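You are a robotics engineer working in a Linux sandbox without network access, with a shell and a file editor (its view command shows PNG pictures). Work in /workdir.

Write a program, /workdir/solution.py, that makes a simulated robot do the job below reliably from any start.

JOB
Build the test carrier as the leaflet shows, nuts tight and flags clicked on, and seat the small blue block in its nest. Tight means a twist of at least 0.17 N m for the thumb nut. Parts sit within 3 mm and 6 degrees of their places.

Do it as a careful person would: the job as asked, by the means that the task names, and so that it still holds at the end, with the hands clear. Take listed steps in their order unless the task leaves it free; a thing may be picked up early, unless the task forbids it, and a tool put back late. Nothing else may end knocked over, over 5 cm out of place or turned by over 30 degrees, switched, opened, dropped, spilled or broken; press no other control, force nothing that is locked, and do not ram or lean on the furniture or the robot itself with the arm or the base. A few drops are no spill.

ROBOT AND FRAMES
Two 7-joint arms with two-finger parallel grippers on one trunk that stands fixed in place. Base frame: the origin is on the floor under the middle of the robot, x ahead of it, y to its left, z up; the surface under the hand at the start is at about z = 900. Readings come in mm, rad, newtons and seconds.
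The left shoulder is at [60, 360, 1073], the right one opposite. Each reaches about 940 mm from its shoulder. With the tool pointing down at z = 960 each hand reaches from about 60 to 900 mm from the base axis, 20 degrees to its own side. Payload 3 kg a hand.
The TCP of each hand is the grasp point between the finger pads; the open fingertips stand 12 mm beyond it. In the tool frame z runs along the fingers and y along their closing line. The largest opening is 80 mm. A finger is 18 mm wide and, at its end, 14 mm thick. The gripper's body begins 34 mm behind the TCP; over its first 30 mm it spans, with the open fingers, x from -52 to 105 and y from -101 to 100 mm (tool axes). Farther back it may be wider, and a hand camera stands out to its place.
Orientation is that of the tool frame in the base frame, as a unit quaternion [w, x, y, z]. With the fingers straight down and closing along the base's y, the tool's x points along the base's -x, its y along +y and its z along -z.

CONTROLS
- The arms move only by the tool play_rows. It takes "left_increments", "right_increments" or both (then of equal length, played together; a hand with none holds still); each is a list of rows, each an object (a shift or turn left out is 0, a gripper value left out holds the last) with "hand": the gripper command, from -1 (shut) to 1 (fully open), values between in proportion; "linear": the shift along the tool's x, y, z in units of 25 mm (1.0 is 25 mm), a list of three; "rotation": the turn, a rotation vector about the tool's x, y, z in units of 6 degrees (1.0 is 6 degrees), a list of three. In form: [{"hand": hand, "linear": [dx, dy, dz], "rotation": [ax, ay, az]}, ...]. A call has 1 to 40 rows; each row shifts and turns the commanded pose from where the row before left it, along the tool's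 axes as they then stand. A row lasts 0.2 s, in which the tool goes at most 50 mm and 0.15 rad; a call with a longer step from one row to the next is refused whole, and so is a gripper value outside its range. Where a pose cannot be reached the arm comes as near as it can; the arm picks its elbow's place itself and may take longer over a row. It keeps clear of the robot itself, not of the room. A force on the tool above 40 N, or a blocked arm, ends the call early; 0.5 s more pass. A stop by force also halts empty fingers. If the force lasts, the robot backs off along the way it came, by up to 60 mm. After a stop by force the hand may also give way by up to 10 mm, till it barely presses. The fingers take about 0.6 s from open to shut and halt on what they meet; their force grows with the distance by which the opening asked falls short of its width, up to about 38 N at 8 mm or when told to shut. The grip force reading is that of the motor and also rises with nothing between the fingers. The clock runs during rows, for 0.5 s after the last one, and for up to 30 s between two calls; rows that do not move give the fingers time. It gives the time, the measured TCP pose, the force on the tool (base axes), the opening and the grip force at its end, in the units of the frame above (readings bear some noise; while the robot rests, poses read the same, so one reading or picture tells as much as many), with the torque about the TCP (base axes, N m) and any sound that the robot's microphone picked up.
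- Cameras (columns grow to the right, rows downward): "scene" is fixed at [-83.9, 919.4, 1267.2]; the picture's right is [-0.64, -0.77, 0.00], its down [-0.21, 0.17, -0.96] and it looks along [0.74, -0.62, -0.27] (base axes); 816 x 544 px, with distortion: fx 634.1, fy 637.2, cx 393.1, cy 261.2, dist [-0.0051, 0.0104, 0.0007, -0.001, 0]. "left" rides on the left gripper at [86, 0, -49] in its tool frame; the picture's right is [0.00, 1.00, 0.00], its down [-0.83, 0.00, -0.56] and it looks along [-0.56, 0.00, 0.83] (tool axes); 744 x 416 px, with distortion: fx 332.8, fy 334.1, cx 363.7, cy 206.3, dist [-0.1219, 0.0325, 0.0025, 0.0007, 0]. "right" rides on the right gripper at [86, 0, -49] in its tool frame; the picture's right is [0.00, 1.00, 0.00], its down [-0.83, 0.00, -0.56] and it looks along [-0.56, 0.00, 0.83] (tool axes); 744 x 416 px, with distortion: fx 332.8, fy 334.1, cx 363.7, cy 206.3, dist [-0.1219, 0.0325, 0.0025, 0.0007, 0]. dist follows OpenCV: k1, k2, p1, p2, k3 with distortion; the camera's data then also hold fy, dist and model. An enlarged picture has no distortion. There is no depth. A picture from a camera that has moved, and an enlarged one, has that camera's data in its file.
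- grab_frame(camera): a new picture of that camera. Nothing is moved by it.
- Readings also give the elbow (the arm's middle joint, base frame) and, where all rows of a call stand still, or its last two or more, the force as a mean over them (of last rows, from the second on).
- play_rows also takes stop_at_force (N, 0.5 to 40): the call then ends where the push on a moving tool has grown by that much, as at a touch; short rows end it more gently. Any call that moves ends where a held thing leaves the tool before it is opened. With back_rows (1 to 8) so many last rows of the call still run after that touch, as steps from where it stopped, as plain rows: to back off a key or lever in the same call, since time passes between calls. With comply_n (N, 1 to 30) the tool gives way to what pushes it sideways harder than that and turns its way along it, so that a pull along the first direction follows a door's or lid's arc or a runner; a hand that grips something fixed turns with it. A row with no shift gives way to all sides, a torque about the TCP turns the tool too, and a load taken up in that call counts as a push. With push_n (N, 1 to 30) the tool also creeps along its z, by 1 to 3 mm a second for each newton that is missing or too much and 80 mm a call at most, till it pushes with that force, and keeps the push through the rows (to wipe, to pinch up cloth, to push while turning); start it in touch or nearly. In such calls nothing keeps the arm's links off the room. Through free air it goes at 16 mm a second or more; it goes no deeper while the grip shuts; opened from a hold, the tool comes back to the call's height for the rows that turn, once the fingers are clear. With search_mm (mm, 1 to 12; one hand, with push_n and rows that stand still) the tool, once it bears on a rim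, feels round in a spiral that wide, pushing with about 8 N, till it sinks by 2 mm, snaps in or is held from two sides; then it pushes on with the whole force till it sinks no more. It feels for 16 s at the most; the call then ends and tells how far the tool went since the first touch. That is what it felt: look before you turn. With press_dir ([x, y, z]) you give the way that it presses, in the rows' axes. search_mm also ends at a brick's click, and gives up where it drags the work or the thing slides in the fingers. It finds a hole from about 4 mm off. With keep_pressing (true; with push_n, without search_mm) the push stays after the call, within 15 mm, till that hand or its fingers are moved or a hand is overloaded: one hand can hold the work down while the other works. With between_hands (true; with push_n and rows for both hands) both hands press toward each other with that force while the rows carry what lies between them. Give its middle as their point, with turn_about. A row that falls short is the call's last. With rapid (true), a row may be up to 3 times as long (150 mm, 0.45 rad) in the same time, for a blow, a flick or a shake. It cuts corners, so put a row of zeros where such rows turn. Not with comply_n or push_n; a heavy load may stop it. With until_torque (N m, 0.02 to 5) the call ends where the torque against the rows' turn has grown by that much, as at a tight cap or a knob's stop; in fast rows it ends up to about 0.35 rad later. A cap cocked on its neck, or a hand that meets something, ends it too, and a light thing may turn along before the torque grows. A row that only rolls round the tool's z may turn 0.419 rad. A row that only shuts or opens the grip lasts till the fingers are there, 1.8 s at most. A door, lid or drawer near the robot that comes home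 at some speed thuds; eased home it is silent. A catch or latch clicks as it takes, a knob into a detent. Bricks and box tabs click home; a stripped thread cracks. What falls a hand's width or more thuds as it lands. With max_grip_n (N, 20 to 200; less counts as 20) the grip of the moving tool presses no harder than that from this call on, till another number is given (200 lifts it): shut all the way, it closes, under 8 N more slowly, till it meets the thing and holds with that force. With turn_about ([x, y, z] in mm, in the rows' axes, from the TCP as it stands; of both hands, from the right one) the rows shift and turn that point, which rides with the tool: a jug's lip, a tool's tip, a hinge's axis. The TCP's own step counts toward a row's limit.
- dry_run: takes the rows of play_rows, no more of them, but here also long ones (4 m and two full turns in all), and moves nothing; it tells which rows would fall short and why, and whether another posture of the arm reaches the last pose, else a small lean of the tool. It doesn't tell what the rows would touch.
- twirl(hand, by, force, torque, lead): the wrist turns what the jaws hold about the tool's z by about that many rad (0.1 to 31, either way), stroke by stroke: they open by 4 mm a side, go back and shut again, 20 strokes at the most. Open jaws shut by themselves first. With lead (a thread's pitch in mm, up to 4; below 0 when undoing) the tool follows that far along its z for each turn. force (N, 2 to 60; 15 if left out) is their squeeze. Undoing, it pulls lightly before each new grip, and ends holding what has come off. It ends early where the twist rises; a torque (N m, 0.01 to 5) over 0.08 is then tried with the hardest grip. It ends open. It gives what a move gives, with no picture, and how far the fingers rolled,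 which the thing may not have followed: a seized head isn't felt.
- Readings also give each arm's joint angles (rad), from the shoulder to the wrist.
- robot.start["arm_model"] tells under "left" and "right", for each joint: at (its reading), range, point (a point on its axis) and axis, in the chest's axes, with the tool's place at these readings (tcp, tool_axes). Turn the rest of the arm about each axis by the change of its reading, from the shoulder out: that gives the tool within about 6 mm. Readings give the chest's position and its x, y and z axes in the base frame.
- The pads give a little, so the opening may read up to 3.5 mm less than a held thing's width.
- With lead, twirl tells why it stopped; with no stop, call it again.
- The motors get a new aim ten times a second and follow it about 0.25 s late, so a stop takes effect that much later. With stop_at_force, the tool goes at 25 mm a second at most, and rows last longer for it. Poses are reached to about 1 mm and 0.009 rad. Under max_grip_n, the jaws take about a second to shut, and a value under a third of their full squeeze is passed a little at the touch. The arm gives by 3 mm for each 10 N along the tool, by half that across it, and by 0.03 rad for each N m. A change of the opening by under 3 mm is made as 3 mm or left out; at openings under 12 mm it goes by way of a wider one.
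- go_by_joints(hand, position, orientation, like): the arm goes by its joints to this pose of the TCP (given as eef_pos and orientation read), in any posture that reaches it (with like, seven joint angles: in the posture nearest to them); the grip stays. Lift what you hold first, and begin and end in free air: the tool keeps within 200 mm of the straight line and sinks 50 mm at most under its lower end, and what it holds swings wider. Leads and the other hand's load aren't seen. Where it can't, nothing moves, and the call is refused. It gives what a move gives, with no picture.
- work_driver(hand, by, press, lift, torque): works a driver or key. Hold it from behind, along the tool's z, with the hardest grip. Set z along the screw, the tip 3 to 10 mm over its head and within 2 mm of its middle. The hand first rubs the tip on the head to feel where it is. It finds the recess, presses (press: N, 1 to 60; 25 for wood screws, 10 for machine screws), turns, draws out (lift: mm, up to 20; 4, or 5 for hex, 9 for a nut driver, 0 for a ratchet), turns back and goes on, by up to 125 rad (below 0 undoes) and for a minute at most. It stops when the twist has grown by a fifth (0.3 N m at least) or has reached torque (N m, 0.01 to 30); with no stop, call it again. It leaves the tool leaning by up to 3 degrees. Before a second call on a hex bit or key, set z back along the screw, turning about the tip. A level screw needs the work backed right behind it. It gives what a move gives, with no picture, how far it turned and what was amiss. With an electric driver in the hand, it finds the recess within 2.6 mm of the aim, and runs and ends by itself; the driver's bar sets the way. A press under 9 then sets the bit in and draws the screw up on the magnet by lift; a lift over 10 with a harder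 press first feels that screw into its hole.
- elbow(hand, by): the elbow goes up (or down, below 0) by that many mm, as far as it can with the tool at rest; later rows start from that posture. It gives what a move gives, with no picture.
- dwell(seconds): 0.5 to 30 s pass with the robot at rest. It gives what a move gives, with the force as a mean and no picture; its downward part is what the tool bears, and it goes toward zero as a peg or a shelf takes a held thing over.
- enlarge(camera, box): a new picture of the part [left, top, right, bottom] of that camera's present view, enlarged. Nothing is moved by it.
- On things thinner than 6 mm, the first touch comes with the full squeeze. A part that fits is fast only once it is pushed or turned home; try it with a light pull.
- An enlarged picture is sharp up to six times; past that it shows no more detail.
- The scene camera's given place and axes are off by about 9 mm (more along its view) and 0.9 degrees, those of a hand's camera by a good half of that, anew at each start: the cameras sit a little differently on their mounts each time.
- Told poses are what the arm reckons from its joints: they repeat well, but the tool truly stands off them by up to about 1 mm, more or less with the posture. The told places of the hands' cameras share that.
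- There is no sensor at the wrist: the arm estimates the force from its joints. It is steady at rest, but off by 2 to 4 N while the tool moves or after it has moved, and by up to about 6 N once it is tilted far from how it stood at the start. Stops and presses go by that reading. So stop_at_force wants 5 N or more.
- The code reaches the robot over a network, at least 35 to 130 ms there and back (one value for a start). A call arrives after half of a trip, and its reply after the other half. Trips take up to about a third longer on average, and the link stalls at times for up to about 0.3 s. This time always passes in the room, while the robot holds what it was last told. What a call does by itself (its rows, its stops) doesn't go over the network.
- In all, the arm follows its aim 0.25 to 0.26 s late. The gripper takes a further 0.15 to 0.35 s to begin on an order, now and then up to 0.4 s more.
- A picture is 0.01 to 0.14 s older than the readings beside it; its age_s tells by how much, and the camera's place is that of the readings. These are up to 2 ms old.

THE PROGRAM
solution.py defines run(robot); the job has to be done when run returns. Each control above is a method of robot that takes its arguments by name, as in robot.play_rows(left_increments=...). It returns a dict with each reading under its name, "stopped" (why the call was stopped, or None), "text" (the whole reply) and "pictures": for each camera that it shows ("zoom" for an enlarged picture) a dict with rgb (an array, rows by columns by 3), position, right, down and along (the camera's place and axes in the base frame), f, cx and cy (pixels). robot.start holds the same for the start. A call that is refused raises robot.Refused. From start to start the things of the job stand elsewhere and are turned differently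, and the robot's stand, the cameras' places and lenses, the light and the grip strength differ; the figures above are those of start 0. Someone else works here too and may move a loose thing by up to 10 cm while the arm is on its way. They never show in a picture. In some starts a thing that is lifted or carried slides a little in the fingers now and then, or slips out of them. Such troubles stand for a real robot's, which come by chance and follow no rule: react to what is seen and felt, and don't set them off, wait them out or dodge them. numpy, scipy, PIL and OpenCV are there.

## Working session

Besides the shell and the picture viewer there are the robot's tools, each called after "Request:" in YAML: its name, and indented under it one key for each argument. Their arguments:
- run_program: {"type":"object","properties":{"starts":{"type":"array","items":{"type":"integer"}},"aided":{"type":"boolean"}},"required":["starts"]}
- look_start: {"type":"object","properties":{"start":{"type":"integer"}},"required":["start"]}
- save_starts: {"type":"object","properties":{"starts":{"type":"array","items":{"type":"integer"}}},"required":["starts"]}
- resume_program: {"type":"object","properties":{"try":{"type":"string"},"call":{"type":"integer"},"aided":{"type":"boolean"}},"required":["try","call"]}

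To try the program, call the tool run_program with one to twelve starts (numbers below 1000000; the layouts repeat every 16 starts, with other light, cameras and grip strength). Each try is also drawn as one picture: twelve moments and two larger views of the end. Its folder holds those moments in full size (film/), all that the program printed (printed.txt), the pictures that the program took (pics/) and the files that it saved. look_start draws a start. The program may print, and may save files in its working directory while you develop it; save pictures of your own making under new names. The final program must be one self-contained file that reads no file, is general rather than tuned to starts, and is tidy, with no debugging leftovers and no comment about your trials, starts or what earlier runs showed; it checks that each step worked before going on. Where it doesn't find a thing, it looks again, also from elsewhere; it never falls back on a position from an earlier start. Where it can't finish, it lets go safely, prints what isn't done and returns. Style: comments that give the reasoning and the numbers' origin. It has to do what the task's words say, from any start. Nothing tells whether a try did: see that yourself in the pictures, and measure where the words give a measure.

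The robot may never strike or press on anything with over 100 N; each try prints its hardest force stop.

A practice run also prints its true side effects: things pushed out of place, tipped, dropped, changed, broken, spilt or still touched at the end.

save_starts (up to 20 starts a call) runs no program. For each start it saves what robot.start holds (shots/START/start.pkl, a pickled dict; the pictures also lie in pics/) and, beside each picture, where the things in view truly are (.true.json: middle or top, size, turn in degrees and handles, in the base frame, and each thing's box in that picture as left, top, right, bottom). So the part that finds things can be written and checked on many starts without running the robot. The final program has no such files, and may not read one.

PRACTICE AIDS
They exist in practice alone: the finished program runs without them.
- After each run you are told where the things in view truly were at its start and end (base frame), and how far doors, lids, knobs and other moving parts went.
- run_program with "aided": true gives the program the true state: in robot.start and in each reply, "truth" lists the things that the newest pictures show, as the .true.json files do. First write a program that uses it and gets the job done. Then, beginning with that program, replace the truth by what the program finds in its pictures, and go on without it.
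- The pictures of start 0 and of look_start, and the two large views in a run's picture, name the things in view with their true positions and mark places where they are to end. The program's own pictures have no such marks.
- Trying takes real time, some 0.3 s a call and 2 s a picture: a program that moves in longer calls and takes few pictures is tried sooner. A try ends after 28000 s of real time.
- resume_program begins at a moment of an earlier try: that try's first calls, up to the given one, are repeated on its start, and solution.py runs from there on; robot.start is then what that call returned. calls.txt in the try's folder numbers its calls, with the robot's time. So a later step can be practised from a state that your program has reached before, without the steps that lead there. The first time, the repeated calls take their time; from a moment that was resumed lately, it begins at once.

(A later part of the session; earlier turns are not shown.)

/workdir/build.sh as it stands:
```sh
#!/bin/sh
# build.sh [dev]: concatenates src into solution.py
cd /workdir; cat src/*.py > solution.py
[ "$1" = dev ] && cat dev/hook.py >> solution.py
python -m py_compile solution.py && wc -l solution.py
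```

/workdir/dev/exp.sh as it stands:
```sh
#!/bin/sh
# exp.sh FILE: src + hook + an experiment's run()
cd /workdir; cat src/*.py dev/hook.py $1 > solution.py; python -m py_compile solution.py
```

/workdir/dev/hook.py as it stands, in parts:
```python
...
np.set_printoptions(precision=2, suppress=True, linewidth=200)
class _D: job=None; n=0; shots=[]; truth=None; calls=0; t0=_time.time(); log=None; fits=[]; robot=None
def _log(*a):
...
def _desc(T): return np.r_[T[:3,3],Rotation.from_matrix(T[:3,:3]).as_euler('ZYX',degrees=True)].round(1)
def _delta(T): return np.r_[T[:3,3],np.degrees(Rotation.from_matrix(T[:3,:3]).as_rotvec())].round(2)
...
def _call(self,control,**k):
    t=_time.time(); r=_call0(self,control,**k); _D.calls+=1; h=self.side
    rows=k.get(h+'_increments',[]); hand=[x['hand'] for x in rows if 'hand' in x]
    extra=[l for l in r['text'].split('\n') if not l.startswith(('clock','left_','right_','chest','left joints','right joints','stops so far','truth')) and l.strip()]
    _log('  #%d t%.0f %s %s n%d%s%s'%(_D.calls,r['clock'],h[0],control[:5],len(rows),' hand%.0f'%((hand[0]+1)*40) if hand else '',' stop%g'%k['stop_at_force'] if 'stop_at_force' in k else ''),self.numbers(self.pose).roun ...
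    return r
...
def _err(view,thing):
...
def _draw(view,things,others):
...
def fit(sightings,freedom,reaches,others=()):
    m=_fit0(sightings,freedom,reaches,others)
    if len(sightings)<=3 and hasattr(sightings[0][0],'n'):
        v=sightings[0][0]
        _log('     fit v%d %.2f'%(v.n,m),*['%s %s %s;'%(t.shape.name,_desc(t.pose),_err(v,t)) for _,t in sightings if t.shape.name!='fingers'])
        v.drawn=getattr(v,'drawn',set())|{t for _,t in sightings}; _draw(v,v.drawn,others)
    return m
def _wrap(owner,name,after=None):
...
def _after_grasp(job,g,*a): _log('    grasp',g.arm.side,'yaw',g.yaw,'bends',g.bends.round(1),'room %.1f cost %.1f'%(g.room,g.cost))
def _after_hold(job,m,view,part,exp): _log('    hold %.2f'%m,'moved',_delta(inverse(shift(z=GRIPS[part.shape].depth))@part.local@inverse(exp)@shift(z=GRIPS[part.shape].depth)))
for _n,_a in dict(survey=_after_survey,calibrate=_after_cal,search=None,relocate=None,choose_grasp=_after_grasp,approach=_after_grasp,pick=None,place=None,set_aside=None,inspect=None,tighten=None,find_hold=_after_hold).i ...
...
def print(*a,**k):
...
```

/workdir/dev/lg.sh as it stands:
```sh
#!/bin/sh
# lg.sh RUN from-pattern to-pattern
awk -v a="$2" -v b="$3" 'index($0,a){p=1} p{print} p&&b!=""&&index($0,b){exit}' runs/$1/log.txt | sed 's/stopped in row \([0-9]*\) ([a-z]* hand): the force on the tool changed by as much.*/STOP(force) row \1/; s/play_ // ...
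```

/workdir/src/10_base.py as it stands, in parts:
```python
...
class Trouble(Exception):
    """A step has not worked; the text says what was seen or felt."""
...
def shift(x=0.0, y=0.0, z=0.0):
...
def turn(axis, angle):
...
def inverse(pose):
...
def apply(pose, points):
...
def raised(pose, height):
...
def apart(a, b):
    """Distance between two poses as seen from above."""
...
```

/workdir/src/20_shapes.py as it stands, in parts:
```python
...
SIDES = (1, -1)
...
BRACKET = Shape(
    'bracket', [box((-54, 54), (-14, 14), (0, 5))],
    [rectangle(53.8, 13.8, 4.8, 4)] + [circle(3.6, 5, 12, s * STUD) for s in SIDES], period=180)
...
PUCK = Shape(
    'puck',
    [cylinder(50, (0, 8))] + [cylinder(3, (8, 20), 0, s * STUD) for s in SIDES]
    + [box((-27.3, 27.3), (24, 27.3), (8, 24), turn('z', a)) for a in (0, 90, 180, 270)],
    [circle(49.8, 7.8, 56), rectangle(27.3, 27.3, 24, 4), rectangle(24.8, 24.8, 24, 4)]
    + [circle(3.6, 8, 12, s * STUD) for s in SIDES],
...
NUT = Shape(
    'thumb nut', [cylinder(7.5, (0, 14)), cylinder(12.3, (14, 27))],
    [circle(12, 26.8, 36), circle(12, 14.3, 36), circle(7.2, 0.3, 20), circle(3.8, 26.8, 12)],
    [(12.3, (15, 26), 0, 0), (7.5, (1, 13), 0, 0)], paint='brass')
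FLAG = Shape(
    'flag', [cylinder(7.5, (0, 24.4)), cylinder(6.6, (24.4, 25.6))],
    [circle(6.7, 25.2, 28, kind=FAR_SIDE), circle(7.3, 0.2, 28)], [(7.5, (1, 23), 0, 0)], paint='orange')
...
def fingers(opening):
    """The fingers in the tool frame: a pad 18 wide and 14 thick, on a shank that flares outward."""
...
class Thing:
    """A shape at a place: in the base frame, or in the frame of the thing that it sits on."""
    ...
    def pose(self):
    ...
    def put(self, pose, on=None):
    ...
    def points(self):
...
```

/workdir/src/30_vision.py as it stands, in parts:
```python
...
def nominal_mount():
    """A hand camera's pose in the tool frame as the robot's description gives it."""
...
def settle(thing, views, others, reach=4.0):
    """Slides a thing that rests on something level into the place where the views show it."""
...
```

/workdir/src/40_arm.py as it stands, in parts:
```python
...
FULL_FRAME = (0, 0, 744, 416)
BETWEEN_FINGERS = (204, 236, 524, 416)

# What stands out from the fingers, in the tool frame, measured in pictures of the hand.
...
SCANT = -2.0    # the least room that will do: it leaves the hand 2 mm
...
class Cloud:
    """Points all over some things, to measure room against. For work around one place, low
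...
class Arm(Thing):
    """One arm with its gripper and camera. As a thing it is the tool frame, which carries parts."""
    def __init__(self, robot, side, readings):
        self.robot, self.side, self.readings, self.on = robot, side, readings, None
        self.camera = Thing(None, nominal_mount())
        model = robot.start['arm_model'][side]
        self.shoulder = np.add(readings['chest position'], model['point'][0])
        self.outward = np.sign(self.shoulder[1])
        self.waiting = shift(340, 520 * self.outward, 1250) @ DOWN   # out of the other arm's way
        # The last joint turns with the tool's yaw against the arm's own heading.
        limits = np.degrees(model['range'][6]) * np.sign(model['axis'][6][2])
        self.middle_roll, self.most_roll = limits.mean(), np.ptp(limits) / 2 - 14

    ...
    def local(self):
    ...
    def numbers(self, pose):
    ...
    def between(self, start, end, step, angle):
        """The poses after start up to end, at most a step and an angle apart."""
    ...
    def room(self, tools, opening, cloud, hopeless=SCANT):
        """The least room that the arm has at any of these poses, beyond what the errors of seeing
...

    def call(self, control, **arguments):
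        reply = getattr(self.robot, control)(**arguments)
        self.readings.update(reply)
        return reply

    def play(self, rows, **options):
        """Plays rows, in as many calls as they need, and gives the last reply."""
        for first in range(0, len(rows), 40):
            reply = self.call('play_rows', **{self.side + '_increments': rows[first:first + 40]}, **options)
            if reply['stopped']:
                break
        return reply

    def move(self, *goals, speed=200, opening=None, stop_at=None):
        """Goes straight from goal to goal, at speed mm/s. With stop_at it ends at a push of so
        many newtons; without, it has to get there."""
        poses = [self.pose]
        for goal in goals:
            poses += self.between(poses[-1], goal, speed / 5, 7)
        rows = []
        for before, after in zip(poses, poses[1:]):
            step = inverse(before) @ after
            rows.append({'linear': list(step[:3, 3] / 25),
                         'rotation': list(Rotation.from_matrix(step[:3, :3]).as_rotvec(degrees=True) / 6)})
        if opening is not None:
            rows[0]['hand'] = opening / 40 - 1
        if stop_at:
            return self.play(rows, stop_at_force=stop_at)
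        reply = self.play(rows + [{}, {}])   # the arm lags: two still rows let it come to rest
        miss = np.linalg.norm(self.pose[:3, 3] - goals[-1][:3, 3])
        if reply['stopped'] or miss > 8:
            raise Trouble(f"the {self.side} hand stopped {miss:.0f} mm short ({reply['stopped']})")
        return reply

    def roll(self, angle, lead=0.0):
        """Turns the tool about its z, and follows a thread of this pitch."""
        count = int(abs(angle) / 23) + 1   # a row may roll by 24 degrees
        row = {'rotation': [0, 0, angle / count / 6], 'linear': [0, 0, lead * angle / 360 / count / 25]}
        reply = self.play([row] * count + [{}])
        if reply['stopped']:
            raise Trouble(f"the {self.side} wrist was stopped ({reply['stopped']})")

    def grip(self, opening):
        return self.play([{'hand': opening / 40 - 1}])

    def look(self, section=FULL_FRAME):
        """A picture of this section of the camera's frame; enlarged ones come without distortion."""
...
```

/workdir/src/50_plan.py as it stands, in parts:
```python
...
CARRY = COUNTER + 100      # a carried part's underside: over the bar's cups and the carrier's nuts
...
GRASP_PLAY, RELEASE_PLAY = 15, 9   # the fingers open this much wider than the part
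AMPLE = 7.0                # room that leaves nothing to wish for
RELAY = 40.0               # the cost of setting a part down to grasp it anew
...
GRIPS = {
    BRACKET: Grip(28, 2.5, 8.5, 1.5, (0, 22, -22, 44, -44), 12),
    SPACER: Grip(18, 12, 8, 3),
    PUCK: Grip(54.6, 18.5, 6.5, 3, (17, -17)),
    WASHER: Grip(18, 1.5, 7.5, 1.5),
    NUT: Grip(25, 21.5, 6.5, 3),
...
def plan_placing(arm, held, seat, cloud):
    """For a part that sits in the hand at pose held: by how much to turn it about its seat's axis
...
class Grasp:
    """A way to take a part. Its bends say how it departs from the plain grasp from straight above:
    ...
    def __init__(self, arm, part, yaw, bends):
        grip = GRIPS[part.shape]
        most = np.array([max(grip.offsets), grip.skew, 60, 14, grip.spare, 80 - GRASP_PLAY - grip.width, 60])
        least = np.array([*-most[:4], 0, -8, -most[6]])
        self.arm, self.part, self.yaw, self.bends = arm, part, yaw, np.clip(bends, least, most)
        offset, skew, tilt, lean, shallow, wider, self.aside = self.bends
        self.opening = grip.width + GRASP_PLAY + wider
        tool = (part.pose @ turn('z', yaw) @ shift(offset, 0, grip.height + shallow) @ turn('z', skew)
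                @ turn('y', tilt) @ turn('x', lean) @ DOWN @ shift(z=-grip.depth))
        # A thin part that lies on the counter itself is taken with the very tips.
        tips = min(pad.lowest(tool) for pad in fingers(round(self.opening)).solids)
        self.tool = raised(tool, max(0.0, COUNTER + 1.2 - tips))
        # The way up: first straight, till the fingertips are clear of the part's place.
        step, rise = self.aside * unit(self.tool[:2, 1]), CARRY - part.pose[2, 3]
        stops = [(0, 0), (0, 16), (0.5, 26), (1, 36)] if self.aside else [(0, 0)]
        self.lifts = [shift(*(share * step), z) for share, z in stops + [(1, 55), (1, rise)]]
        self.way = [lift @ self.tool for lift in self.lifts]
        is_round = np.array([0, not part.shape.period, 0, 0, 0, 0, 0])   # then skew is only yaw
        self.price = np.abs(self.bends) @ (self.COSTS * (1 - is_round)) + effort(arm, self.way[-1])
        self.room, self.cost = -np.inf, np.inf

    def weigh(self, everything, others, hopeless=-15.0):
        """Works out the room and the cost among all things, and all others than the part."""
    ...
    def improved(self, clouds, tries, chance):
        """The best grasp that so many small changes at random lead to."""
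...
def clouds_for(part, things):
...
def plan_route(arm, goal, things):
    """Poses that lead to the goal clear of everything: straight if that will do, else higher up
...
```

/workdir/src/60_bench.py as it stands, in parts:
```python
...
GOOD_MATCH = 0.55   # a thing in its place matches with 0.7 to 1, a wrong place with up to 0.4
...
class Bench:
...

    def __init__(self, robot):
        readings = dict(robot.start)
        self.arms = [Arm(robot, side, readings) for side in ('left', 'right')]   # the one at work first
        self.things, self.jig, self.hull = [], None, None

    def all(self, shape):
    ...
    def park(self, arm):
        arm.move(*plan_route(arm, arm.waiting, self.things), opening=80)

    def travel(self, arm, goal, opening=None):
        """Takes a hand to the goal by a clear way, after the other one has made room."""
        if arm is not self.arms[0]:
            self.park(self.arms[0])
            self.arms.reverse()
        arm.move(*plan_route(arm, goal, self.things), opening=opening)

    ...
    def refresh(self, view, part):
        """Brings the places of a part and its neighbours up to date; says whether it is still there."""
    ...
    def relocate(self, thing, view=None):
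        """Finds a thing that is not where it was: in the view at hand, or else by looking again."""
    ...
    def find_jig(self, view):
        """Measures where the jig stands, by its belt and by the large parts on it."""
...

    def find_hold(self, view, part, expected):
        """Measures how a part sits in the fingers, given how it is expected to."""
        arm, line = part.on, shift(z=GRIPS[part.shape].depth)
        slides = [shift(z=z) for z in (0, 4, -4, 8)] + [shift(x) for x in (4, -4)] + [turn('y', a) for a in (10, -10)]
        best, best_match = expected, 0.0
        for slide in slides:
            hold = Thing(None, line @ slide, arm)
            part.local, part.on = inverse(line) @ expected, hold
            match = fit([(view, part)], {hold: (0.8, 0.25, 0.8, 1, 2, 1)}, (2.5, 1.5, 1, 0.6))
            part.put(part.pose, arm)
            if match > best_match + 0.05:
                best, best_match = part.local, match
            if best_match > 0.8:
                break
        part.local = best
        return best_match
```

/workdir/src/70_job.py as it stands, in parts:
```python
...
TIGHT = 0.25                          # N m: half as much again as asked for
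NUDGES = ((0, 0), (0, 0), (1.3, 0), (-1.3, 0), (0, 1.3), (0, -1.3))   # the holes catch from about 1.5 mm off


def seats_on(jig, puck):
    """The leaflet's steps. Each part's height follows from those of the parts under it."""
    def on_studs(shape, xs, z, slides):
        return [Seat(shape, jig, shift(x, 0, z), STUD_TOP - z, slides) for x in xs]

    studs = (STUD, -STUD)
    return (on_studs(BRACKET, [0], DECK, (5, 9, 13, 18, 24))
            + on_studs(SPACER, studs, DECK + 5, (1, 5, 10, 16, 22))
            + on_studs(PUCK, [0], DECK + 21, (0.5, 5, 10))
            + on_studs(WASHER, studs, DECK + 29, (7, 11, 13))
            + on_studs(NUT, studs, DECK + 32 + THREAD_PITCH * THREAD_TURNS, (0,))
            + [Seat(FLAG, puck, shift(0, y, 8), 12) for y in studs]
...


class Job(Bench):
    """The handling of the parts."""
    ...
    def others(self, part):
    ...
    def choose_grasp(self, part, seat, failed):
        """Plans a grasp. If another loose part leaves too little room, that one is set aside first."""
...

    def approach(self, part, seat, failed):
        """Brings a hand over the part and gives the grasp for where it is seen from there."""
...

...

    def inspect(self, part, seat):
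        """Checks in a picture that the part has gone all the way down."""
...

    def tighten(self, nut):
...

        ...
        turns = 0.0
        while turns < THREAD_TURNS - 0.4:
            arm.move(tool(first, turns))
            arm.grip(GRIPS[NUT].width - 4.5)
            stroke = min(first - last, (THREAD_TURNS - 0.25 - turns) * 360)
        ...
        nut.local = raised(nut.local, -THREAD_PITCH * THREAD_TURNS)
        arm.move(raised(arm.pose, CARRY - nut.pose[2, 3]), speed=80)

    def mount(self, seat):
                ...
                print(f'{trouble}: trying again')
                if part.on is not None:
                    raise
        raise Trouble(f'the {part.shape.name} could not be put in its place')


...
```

```bash
cd /workdir; python - <<'EOF'
p='src/40_arm.py'; s=open(p).read()
a=s.index("    def call(self, control"); b=s.index("    def grip(self, opening)")
s=s[:a]+'''    def call(self, control, **arguments):
        reply = getattr(self.robot, control)(**arguments)
        self.readings.update(reply)
        if reply['stopped'] or control != 'play_rows':
            self.aim = self.pose
        return reply

    def play(self, rows, **options):
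        """Plays rows, in as many calls as they need, and gives the last reply."""
        for first in range(0, len(rows), 40):
            reply = self.call('play_rows', **{self.side + '_increments': rows[first:first + 40]}, **options)
            if reply['stopped']:
                break
        return reply

    def follow(self, poses, opening=None, stop_at=None):
        """Goes through the poses, one to a row. With stop_at it ends at a push of so many
        newtons; without, it has to get there."""
        rows = []
        for before, after in zip([self.aim] + poses, poses):
            step = inverse(before) @ after
            rows.append({'linear': list(step[:3, 3] / 25),
                         'rotation': list(Rotation.from_matrix(step[:3, :3]).as_rotvec(degrees=True) / 6)})
        if opening is not None:
            rows[0]['hand'] = opening / 40 - 1
        # The arm lags: two still rows let it come to rest.
        reply = self.play(rows, stop_at_force=stop_at) if stop_at else self.play(rows + [{}, {}])
        if stop_at and reply['stopped']:   # the robot's aim is then the point of the way that the tool has reached
            nearest = min(poses, key=lambda pose: np.linalg.norm((pose - self.pose)[:3, 3]))
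            self.aim = raised(nearest, self.pose[2, 3] - nearest[2, 3])
            return reply
        miss = np.linalg.norm((self.pose - poses[-1])[:3, 3])
        if reply['stopped'] or miss > 8:
            self.aim = self.pose
            raise Trouble(f"the {self.side} hand stopped {miss:.0f} mm short ({reply['stopped']})")
        self.aim = poses[-1]
        return reply

    def move(self, *goals, speed=200, **how):
        """Goes straight from goal to goal, at speed mm/s."""
        poses = [self.aim]
        for goal in goals:
            poses += self.between(poses[-1], goal, speed / 5, 7)
        return self.follow(poses[1:], **how)

    def roll(self, angle, lead=0.0):
        """Turns the tool about its z, and follows a thread of this pitch."""
        count = int(abs(angle) / 23) + 1   # a row may roll by 24 degrees
        return self.follow([self.aim @ turn('z', angle * k / count) @ shift(z=lead * angle / 360 * k / count)
                            for k in range(1, count + 1)])

'''+s[b:]
s=s.replace("        self.camera = Thing(None, nominal_mount())\n","        self.camera = Thing(None, nominal_mount())\n        self.aim = self.pose   # rows start from the pose last asked for, not from the one reached\n")
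open(p,'w').write(s)
EOF
cat > dev/e1.py <<'EOF'

def tr(r,name):
    return [(t['centre'],t['yaw'],t.get('tilt')) for t in r.get('truth') or [] if t['name']==name]
def run(robot):
    arm=Arm(robot,'right',dict(robot.start))
    P=arm.pose; C=shift(551,84,956)@turn('z',12); held=inverse(P)@C
    rng=np.random.default_rng(1)
    def tool(x,y,z,a): return C@shift(x,y,z)@turn('z',a)@inverse(held)
    for trial in range(18):
        o=np.r_[rng.uniform(-1,1,2),0,rng.uniform(-0.7,0.7)]
        if trial:
            arm.move(tool(*(o+(0,0,5,0))),speed=30)
            r=arm.move(tool(*(o+(0,0,-7,0))),speed=10,stop_at=7)
            if not r['stopped']: print(trial,'pass at once',r['right_ft_force'],arm.pose[2,3]-P[2,3]); continue
        z0=arm.pose[2,3]-P[2,3]; depth=(1.2,2.0)[trial%2]; amp=(1.5,2.2,3)[trial//2%3]; out=[]; t0=arm.readings['clock']
        for k in range(4):
            n=16; ps=[]
            for i in range(1,n+1):
                a=2*np.pi*i/7+k*2; rad=amp*np.sin(np.pi*i/n)
                ps.append(tool(*(o+(rad*np.cos(a),rad*np.sin(a),z0-depth,0.7*rad*np.sin(a*0.62+k)))))
            r=arm.follow(ps)
            out.append('%.1f F%.0f'%(arm.pose[2,3]-P[2,3]-z0,r['right_ft_force'][2]))
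            if arm.pose[2,3]-P[2,3]-z0<-0.5*depth:
                r=arm.move(tool(*(o+(0,0,-7,0))),speed=10,stop_at=7)
                if not r['stopped']: out.append('PASS'); break
                z0=arm.pose[2,3]-P[2,3]; out.append('again %.1f'%z0)
        print(trial,o,depth,amp,'z0 %.1f'%z0,out,'%.0f'%(r['clock']-t0))
    r=robot.grab_frame(camera='right'); print(tr(r,'belt bracket'),tr(r,'belt jig'))
EOF
dev/exp.sh dev/e1.py
```

```text
(no output)
```

Request:
resume_program:
  try: "runs/013_start13"
  call: 40
  aided: true

```text
start 13: the program ran to its end; ended at 236 s after 65 calls; force stops 0; side effects: tc bracket is still touched; picture: runs/016_start13/film.png
truly, at the start (base frame, mm): belt jig middle [551.0, 84.0, 935.0], turned 12.0 degrees; belt bracket middle [492.0, 197.0, 915.0], turned -14.0 degrees; carrier puck middle [506.0, -190.0, 912.0], turned 101.0 degrees; spacer middle [505.0, -37.0, 908.0], turned -165.0 degrees; washer middle [423.0, 76.0, 914.0], turned -103.0 degrees; spacer middle [709.0, -13.0, 908.0], turned 4.0 degrees; washer middle [412.0, 23.0, 914.0], turned -103.0 degrees; small block middle [802.0, 50.0, 922.0], turned 18.0 degrees; thumb nut middle [775.0, -248.0, 913.0], turned -105.0 degrees; sensor flag middle [763.0, -57.0, 913.0], turned -167.0 degrees; thumb nut middle [631.0, -128.0, 913.0], turned 0.0 degrees; sensor flag middle [408.0, -151.0, 913.0], turned -37.0 degrees; parts rest middle [492.0, 197.0, 906.0], turned -14.0 degrees; plastic cup middle [700.0, 220.0, 938.0], turned -90.0 degrees; plastic cup middle [710.0, 100.0, 938.0], turned -90.0 degrees; parts rest middle [418.0, 49.0, 906.0], turned -13.0 degrees
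truly, at the end (base frame, mm): belt jig middle [550.0, 85.0, 935.0], turned 12.0 degrees; belt bracket middle [550.0, 85.0, 954.0], turned 13.0 degrees; carrier puck middle [506.0, -190.0, 912.0], turned 101.0 degrees; spacer middle [505.0, -37.0, 908.0], turned -165.0 degrees; washer middle [423.0, 76.0, 914.0], turned -103.0 degrees; spacer middle [709.0, -13.0, 908.0], turned 4.0 degrees; washer middle [412.0, 23.0, 914.0], turned -103.0 degrees; small block middle [802.0, 50.0, 922.0], turned 18.0 degrees; thumb nut middle [775.0, -248.0, 913.0], turned -105.0 degrees; sensor flag middle [763.0, -57.0, 913.0], turned -167.0 degrees; thumb nut middle [631.0, -128.0, 913.0], turned 0.0 degrees; sensor flag middle [408.0, -151.0, 913.0], turned -37.0 degrees; parts rest middle [418.0, 49.0, 906.0], turned -13.0 degrees; parts rest middle [492.0, 197.0, 906.0], turned -14.0 degrees; plastic cup middle [710.0, 100.0, 938.0], turned -90.0 degrees; main switch middle [391.0, 50.0, 770.0], turned to 0.0 degrees (shut 0.0, open 90.0)
truly, parts that move: main switch turns from 0 (shut) to 90 (open) degrees: 0 at the start, 0 to 0 on the way, 0 at the end
0 [ 0.02  0.9   0.   -0.5 ] 1.2 1.5 z0 0.0 ['0.0 F5', '0.0 F5', '-1.6 F1', 'PASS'] 14
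1 [ 0.9  -0.38  0.   -0.11] 2.0 1.5 z0 0.1 ['-1.8 F-1', 'again 0.1', '-0.1 F4', '-0.1 F1', '-0.1 F4'] 18
2 [ 0.66 -0.18  0.    0.07] 1.2 2.2 z0 -0.1 ['-1.4 F0', 'PASS'] 6
3 pass at once [2.0, -2.2, -0.4] -6.900000000000091
4 pass at once [1.2, -1.1, -0.9] -6.2000000000000455
5 [-0.09 -0.73  0.   -0.14] 2.0 3 z0 -0.1 ['-2.6 F-0', 'PASS'] 5
6 [-0.59 -0.48  0.    0.35] 1.2 1.5 z0 -0.1 ['-1.5 F0', 'PASS'] 6
7 [-0.44 -0.03  0.    0.67] 2.0 1.5 z0 -4.7 ['-1.7 F-0', 'PASS'] 5
8 [0.92 0.45 0.   0.06] 1.2 2.2 z0 -1.2 ['-0.3 F-1', '-1.1 F-1', 'PASS'] 10
9 pass at once [2.7, 1.7, 2.9] -4.900000000000091
10 pass at once [1.2, 3.3, 1.5] -5.0
11 pass at once [-1.3, -1.4, -0.2] -5.400000000000091
12 pass at once [6.7, 0.1, 1.0] -3.7000000000000455
13 [-0.88  0.28  0.    0.49] 2.0 1.5 z0 -2.0 ['-1.6 F0', 'PASS'] 5
14 [ 0.19 -0.48  0.    0.48] 1.2 2.2 z0 -0.4 ['-1.3 F-2', 'PASS'] 5
15 [0.02 0.02 0.   0.35] 2.0 2.2 z0 -0.6 ['-2.0 F-1', 'PASS'] 6
16 [-0.7   0.64  0.    0.26] 1.2 3 z0 -0.2 ['-1.1 F-1', 'PASS'] 6
17 [ 0.57 -0.62  0.    0.42] 2.0 3 z0 -0.6 ['-2.3 F-2', 'PASS'] 6
[([550.0, 85.0, 954.0], 13.0, 3)] [([550.0, 85.0, 935.0], 12.0, 0)]
```

```bash
cd /workdir
cat > dev/e1.py <<'EOF'

def tr(r,name):
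    return [(t['centre'],t['yaw'],t.get('tilt')) for t in r.get('truth') or [] if t['name']==name]
def run(robot):
    arm=Arm(robot,'right',dict(robot.start))
    P=arm.pose; C=shift(551,84,956)@turn('z',12); held=inverse(P)@C
    rng=np.random.default_rng(2)
    def tool(x,y,z,a): return C@shift(x,y,z)@turn('z',a)@inverse(held)
    for trial in range(14):
        o=np.r_[rng.uniform(-1.2,1.2,2),rng.uniform(-.7,.7),rng.uniform(-0.8,0.8)]; amp=(2.0,2.6)[trial%2]; out=[]
        arm.move(tool(*(o+(0,0,3,0))),speed=30); z=1.0; t0=arm.readings['clock']; k0=0
        for goal in (-1.5,-4):
            for again in range(4):
                n=22; ps=[]
                for i in range(1,n+1):
                    k=k0+i; e=amp*min(1,i/2,(n-i)/2)
                    ps.append(tool(*(o+(e*np.sin(k*1.1),e*np.sin(k*0.83),z+(goal-z)*min(1,i/14),0.6*e*np.sin(k*0.61)))))
                r=arm.follow(ps); z=goal; k0+=n; lag=arm.pose[2,3]-arm.aim[2,3]
                out.append('%.1f F%.0f'%(lag,r['right_ft_force'][2]))
                if lag<0.9: break
            else: break
        r=arm.move(tool(*(o+(0,0,-11,0))),speed=15,stop_at=8)
        g=robot.grab_frame(camera='right')
        print(trial,o,amp,out,'STOP' if r['stopped'] else 'pass','%.0fs'%(r['clock']-t0),'dz %.1f'%(arm.pose[2,3]-P[2,3]),tr(g,'belt bracket'),tr(g,'belt jig'))
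EOF
dev/exp.sh dev/e1.py
```

```text
(no output)
```

Request:
resume_program:
  try: "runs/013_start13"
  call: 40
  aided: true

```text
start 13: the program ran to its end; ended at 279 s after 70 calls; force stops 0; side effects: tc bracket is still touched; picture: runs/017_start13/film.png
truly, at the start (base frame, mm): belt jig middle [551.0, 84.0, 935.0], turned 12.0 degrees; belt bracket middle [492.0, 197.0, 915.0], turned -14.0 degrees; carrier puck middle [506.0, -190.0, 912.0], turned 101.0 degrees; spacer middle [505.0, -37.0, 908.0], turned -165.0 degrees; washer middle [423.0, 76.0, 914.0], turned -103.0 degrees; spacer middle [709.0, -13.0, 908.0], turned 4.0 degrees; washer middle [412.0, 23.0, 914.0], turned -103.0 degrees; small block middle [802.0, 50.0, 922.0], turned 18.0 degrees; thumb nut middle [775.0, -248.0, 913.0], turned -105.0 degrees; sensor flag middle [763.0, -57.0, 913.0], turned -167.0 degrees; thumb nut middle [631.0, -128.0, 913.0], turned 0.0 degrees; sensor flag middle [408.0, -151.0, 913.0], turned -37.0 degrees; parts rest middle [492.0, 197.0, 906.0], turned -14.0 degrees; plastic cup middle [700.0, 220.0, 938.0], turned -90.0 degrees; plastic cup middle [710.0, 100.0, 938.0], turned -90.0 degrees; parts rest middle [418.0, 49.0, 906.0], turned -13.0 degrees
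truly, at the end (base frame, mm): belt jig middle [550.0, 84.0, 935.0], turned 13.0 degrees; belt bracket middle [550.0, 84.0, 943.0], turned 13.0 degrees; carrier puck middle [506.0, -190.0, 912.0], turned 101.0 degrees; spacer middle [505.0, -37.0, 908.0], turned -165.0 degrees; washer middle [423.0, 76.0, 914.0], turned -103.0 degrees; spacer middle [709.0, -13.0, 908.0], turned 4.0 degrees; washer middle [412.0, 23.0, 914.0], turned -103.0 degrees; small block middle [802.0, 50.0, 922.0], turned 18.0 degrees; thumb nut middle [775.0, -248.0, 913.0], turned -105.0 degrees; sensor flag middle [763.0, -57.0, 913.0], turned -167.0 degrees; thumb nut middle [631.0, -128.0, 913.0], turned 0.0 degrees; sensor flag middle [408.0, -151.0, 913.0], turned -37.0 degrees; parts rest middle [418.0, 49.0, 906.0], turned -13.0 degrees; parts rest middle [492.0, 197.0, 906.0], turned -14.0 degrees; plastic cup middle [710.0, 100.0, 938.0], turned -90.0 degrees; main switch middle [391.0, 50.0, 770.0], turned to 0.0 degrees (shut 0.0, open 90.0)
truly, parts that move: main switch turns from 0 (shut) to 90 (open) degrees: 0 at the start, 0 to 0 on the way, 0 at the end
0 [-0.57 -0.48  0.44 -0.65] 2.0 ['-0.4 F-1', '-0.5 F1'] pass 12s dz -10.9 [([551.0, 85.0, 946.0], 12.0, 1)] [([551.0, 84.0, 935.0], 12.0, 0)]
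1 [ 0.24  0.55 -0.44 -0.71] 2.6 ['-0.4 F-2', '-0.9 F0'] pass 12s dz -11.0 [([552.0, 86.0, 945.0], 11.0, 1)] [([551.0, 86.0, 935.0], 11.0, 0)]
2 [-0.54  0.38  0.09 -0.56] 2.0 ['-0.2 F-0', '-0.8 F-1'] pass 12s dz -11.2 [([551.0, 85.0, 945.0], 12.0, 1)] [([551.0, 85.0, 935.0], 12.0, 0)]
3 [-0.16  0.41 -0.11  0.21] 2.6 ['-0.7 F0', '-1.4 F-1'] pass 12s dz -12.0 [([551.0, 85.0, 944.0], 12.0, 1)] [([551.0, 85.0, 935.0], 12.0, 0)]
4 [ 1.12  0.44 -0.15 -0.5 ] 2.0 ['-1.1 F-1', '-1.0 F-0'] pass 12s dz -12.3 [([551.0, 85.0, 944.0], 12.0, 1)] [([551.0, 85.0, 935.0], 12.0, 0)]
5 [-0.37  0.03  0.55  0.44] 2.6 ['-1.2 F-0', '-1.6 F-1'] pass 12s dz -12.1 [([550.0, 84.0, 945.0], 13.0, 0)] [([551.0, 85.0, 935.0], 12.0, 0)]
6 [-0.44  1.02 -0.04  0.31] 2.0 ['-1.8 F-1', '-1.8 F0'] pass 12s dz -12.1 [([550.0, 85.0, 945.0], 12.0, 1)] [([551.0, 85.0, 935.0], 12.0, 0)]
7 [-0.94 -0.95 -0.42  0.62] 2.6 ['-1.9 F1', '-2.0 F-0'] pass 12s dz -12.9 [([550.0, 84.0, 944.0], 13.0, 1)] [([550.0, 84.0, 935.0], 13.0, 0)]
8 [ 0.43  0.84  0.2  -0.15] 2.0 ['-2.1 F0', '-1.9 F0'] pass 12s dz -12.4 [([551.0, 85.0, 945.0], 12.0, 1)] [([550.0, 85.0, 935.0], 12.0, 0)]
9 [ 0.04  0.22  0.51 -0.1 ] 2.6 ['-2.3 F-1', '-2.0 F0'] pass 12s dz -12.4 [([550.0, 84.0, 944.0], 12.0, 0)] [([550.0, 85.0, 935.0], 12.0, 0)]
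10 [ 0.94  0.27  0.46 -0.  ] 2.0 ['-2.3 F-0', '-1.9 F-2'] pass 12s dz -12.2 [([551.0, 85.0, 944.0], 13.0, 1)] [([550.0, 85.0, 935.0], 12.0, 0)]
11 [ 0.46 -0.39  0.03 -0.45] 2.6 ['-2.4 F-1', '-2.1 F0'] pass 12s dz -12.2 [([550.0, 84.0, 945.0], 12.0, 1)] [([550.0, 85.0, 935.0], 12.0, 0)]
12 [-0.96 -1.11  0.28 -0.07] 2.0 ['-1.4 F0', '-2.5 F2'] pass 12s dz -12.1 [([550.0, 83.0, 945.0], 13.0, 1)] [([550.0, 84.0, 935.0], 13.0, 0)]
13 [ 0.95  0.8  -0.16  0.76] 2.6 ['-2.5 F0', '-2.0 F-0'] pass 12s dz -13.0 [([550.0, 84.0, 943.0], 13.0, 1)] [([550.0, 84.0, 935.0], 13.0, 0)]
```

```bash
cd /workdir; python - <<'EOF'
p='src/40_arm.py'; s=open(p).read()
s=s.replace('''    def roll(self, angle''','''    def glide(self, *goals, **how):
        """A move from free air. It counts from where the tool is, which takes out the arm's error."""
        self.aim = self.pose
        return self.move(*goals, **how)

    def roll(self, angle''')
s=s.replace("BETWEEN_FINGERS = (204, 236, 524, 416)\n","")
open(p,'w').write(s)

p='src/50_plan.py'; s=open(p).read()
s=s.replace("stops = [(0, 0), (0, 16), (0.5, 26), (1, 36)] if self.aside else [(0, 0)]","stops = [(0, 0), (0, 16)] + [(0.5, 26), (1, 36)] * bool(self.aside)")
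open(p,'w').write(s)

p='src/60_bench.py'; s=open(p).read()
s=s.replace("arm.move(*plan_route(arm, arm.waiting, self.things), opening=80)","arm.glide(*plan_route(arm, arm.waiting, self.things), opening=80)")
s=s.replace("arm.move(*plan_route(arm, goal, self.things), opening=opening)","arm.glide(*plan_route(arm, goal, self.things), opening=opening)")
a=s.index("    def find_hold(")
s=s[:a]+'''    def find_hold(self, view, part, guesses=()):
        """Measures how a part sits in the fingers. It starts from how it sat last and from the
        other guesses; if none matches well, the part may have slid or swung between the pads."""
        arm, line = part.on, shift(z=GRIPS[part.shape].depth)
        best, best_match = part.local, 0.0

        def attempt(start):
            nonlocal best, best_match
            hold = Thing(None, line, arm)
            part.local, part.on = inverse(line) @ start, hold
            match = fit([(view, part)], {hold: (0.8, 0.25, 0.8, 1, 2, 1)}, (2.5, 1.5, 1, 0.6))
            part.put(part.pose, arm)
            if match > best_match + 0.03:
                best, best_match = part.local, match

        for guess in (part.local, *guesses):
            attempt(guess)
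        stride = min(10, 200 / part.shape.radius)   # degrees that move the part's ends by 3.5 mm
        slips = ([turn('y', s * k * stride) for k in (1, 2, 3, 4) for s in SIDES]
                 + [shift(z=z) for z in (3, -3, 6)] + [shift(x) for x in (3, -3)])
        for _ in range(2):
            start = best
            for slip in slips if best_match < 0.8 else ():
                attempt(line @ slip @ inverse(line) @ start)
        part.local = best
        return best_match

'''
open(p,'w').write(s)

p='src/70_job.py'; s=open(p).read()
s=s.replace('''NUDGES = ((0, 0), (0, 0), (1.3, 0), (-1.3, 0), (0, 1.3), (0, -1.3))   # the holes catch from about 1.5 mm off
''','''LEDGE = 53.5                          # parts catch at this height on a stud, where its thread ends
''')
s=s.replace("(1, 5, 10, 16, 22)","(1, 5, 10, 15, 20)").replace("(0.5, 5, 10)","(0.5, 4)")
s=s.replace('''    def __init__(self, robot):
        super().__init__(robot)
        self.expected = None   # how the part in the hand should sit there, going by its grasp

''','')
a=s.index("    def approach("); b=s.index("    def inspect(")
s=s[:a]+'''    def correct(self, grasp):
        """The grasp for where its part is seen now; None if it is not there or has no room."""
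        arm, part = grasp.arm, grasp.part
        view = arm.look()
        if not self.refresh(view, part):
            return None
        clouds = clouds_for(part, self.things)
        exact = Grasp(arm, part, grasp.yaw, grasp.bends).weigh(*clouds)
        if exact.room < min(grasp.room, AMPLE) - 2:
            exact = exact.improved(clouds, 150, np.random.default_rng(0))
        return exact if exact.room > SCANT else None

    def descend(self, arm, way, part):
        """Goes down through these poses, ready to stop at a touch."""
        if arm.move(*way, speed=25, stop_at=10)['stopped']:
            raise Trouble(f'the hand met something on its way to the {part.shape.name}')

    def withdraw(self, grasp):
        arm = grasp.arm
        arm.move(*[pose for pose in grasp.way[1:-1] if pose[2, 3] > arm.pose[2, 3]], grasp.way[-1], speed=60)

    def pick(self, part, seat, failed):
        """Takes a part from the counter, lifts it and measures how it sits in the fingers."""
        planned = self.choose_grasp(part, seat, failed)
        arm, grip = planned.arm, GRIPS[part.shape]
        self.travel(arm, planned.way[-1], opening=planned.opening)
        grasp = self.correct(planned)
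        if not grasp:
            self.relocate(part, arm.look())
            raise Trouble(f'the {part.shape.name} was not where it had been')
        arm.move(grasp.way[-1], opening=grasp.opening)
        try:
            failed.append(grasp)
            self.descend(arm, grasp.way[-2:0:-1], part)
            before = part.pose
            if settle(part, [arm.look()], self.things, 2.5) < GOOD_MATCH or apart(before, part.pose) > 3:
                part.put(before)
                failed.pop()
                raise Trouble(f'the {part.shape.name} has moved')
            grasp = Grasp(arm, part, grasp.yaw, grasp.bends)
            arm.glide(grasp.way[1])
            self.descend(arm, grasp.way[:1], part)
            held = inverse(arm.pose) @ part.pose
            arm.grip(0)
            # The pads give by up to 3.5 mm; a part that has not turned square yet reads wider.
            if not -3.5 < arm.opening - grip.width < 2 + 0.5 * np.abs(grasp.bends[[1, 3]]).sum():
                closed = arm.opening
                arm.grip(grasp.opening)
                raise Trouble(f'the fingers closed to {closed:.1f} mm on the {part.shape.name}')
            failed.pop()
        finally:
            self.withdraw(grasp)
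        # Closing draws the part to the middle between the fingers, and may turn it square to them.
        line = apply(held, (grasp.bends[0] * np.cos(np.radians(grasp.yaw)), 0, grip.height))
        guesses = [shift(y=-line[1]) @ held]
        for skew, lean in ((0.5, 0.5), (0, 1), (0, 0)):
            square = Grasp(arm, part, grasp.yaw, grasp.bends * (1, skew, 1, lean, 1, 1, 1))
            guesses.append(inverse(square.tool) @ part.pose)
        part.local, part.on = guesses.pop(), arm
        self.check_hold(arm.look(), part, guesses)

    def check_hold(self, view, part, guesses=()):
        if self.find_hold(view, part, guesses) < GOOD_MATCH:
            raise Trouble(f'the {part.shape.name} cannot be made out between the fingers')

    def set_aside(self, part, clear_of=None):
        raise Trouble('no staging yet')

    def ease_past(self, part, goal):
        """Rocks a part down from the present height by 5 mm, to the pose goal. It sways about its
        place with three unlike periods, so that its holes often cross the studs' middles, and
        bears on what holds it up with 5 N at most. Says whether it has followed."""
        arm, rows = part.on, 22
        height, phase = arm.aim[2, 3] - (goal @ inverse(part.local))[2, 3], 0
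        for lower in (height / 2, 0):
            for size in (2, 2, 2.6, 2.6):
                poses = []
                for k in range(1, rows + 1):
                    x, y, yaw = size * min(1, k / 2, (rows - k) / 2) * np.sin((phase + k) * np.array([1.1, 0.83, 0.61]))
                    sway = shift(x, y, np.interp(k, (0, 14), (height, lower))) @ turn('z', 0.6 * yaw)
                    poses.append(goal @ sway @ inverse(part.local))
                arm.follow(poses)
                height, phase = lower, phase + rows
                if arm.pose[2, 3] - arm.aim[2, 3] < 1:
                    break
            else:
                return False
        return True

    def thread_on(self, part, seat, home):
        """Lowers a part past the places where it can catch; says whether it got past them all."""
        arm, has_two_holes = part.on, part.shape in (BRACKET, PUCK)

        def tool(height):
            return raised(home, height) @ inverse(part.local)

        arm.move(tool(seat.mouth + 5), speed=50)
        arm.glide(tool(seat.mouth + 2.5))
        ledge = self.jig.pose[2, 3] + LEDGE - home[2, 3]
        for catch in [seat.mouth] + [ledge] * (ledge > 4 and seat.base is self.jig):
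            # A part with one hole mostly slips over the stud's chamfered tip by itself.
            if catch == seat.mouth and not has_two_holes:
                if not arm.move(tool(catch - 4), speed=8, stop_at=6)['stopped']:
                    continue
            if arm.move(tool(catch + 1), speed=20, stop_at=12)['stopped'] or not self.ease_past(part, raised(home, catch - 4)):
                return False
            if has_two_holes:   # with one end caught it would swing in the fingers and hardly be felt
                arm.move(tool(catch - 6), speed=10)
                before = part.points()
                self.check_hold(arm.look(), part)
                if np.max(part.points()[:, 2] - before[:, 2]) > 3.5:
                    return False
        return True

    def place(self, part, seat):
        """Takes the part in the hand to its seat, lowers it by feel and lets go."""
        arm = part.on
        placing, cost = plan_placing(arm, part.local, seat, Cloud(self.others(part), seat.pose))
        if cost > RELAY:
            return self.set_aside(part)
        yaw, slide = placing
        top = CARRY - seat.pose[2, 3]

        def tool(height):
            return raised(seat.pose @ turn('z', yaw), height) @ inverse(part.local)

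        self.travel(arm, tool(top))
        view = arm.look()
        if self.find_jig(view) < GOOD_MATCH:
            raise Trouble('the jig is not where it was')
        self.check_hold(view, part)
        if not self.thread_on(part, seat, seat.pose @ turn('z', yaw)):
            arm.move(raised(arm.aim, CARRY - part.pose[2, 3]), speed=40)
            raise Trouble(f'the {part.shape.name} does not go on')
        height = part.pose[2, 3] - seat.pose[2, 3]
        if part.shape is FLAG:
            arm.move(raised(arm.aim, -8 - height), speed=10, stop_at=24)
        else:
            arm.move(raised(arm.aim, slide - (part.shape is NUT) - height), speed=15, stop_at=10)
        arm.grip(GRIPS[part.shape].width + RELEASE_PLAY)
        part.put(seat.pose @ turn('z', yaw), seat.base)
        arm.move(raised(arm.aim, top - slide), speed=80)

'''+s[b:]
s=s.replace('''                if part.on is not None:
                    raise
''','''                if part.on is not None and 'go on' not in str(trouble):
                    raise
''')
s=s.replace("        arm.move(raised(arm.pose, CARRY - nut.pose[2, 3]), speed=80)","        arm.move(raised(arm.aim, CARRY - nut.pose[2, 3]), speed=80)")
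s=s.replace("            arm.move(tool(first, turns))\n            arm.grip","            arm.glide(tool(first, turns))\n            arm.grip")
open(p,'w').write(s)

p='dev/hook.py'; s=open(p).read()
a=s.index("def _after_hold"); b=s.index("_init0=")
s=s[:a]+'''_fh0=Job.find_hold
def _fh(self,view,part,guesses=()):
    exp=part.local; _D.quiet=True; m=_fh0(self,view,part,guesses); _D.quiet=False; L=shift(z=GRIPS[part.shape].depth)
    _log('    hold v%d %.2f'%(view.n,m),'moved',_delta(inverse(L)@part.local@inverse(exp)@L),_desc(part.pose),_err(view,part)); view.drawn=getattr(view,'drawn',set())|{part}; _draw(view,view.drawn,self.things)
    return m
Job.find_hold=_fh
for _n,_a in dict(survey=_after_survey,calibrate=_after_cal,search=None,relocate=None,choose_grasp=_after_grasp,pick=None,place=None,set_aside=None,inspect=None,tighten=None,ease_past=None).items(): _wrap(Job,_n,_a)
'''+s[b:]
s=s.replace("if len(sightings)<=3 and hasattr","if not _D.quiet and len(sightings)<=3 and hasattr").replace("class _D: job=None;","class _D: quiet=False; job=None;")
s=s.replace("self.numbers(self.pose).round(1),'F'","self.numbers(self.pose).round(1),'F'")
open(p,'w').write(s)
EOF
./build.sh dev
```

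```text
1551 solution.py
```

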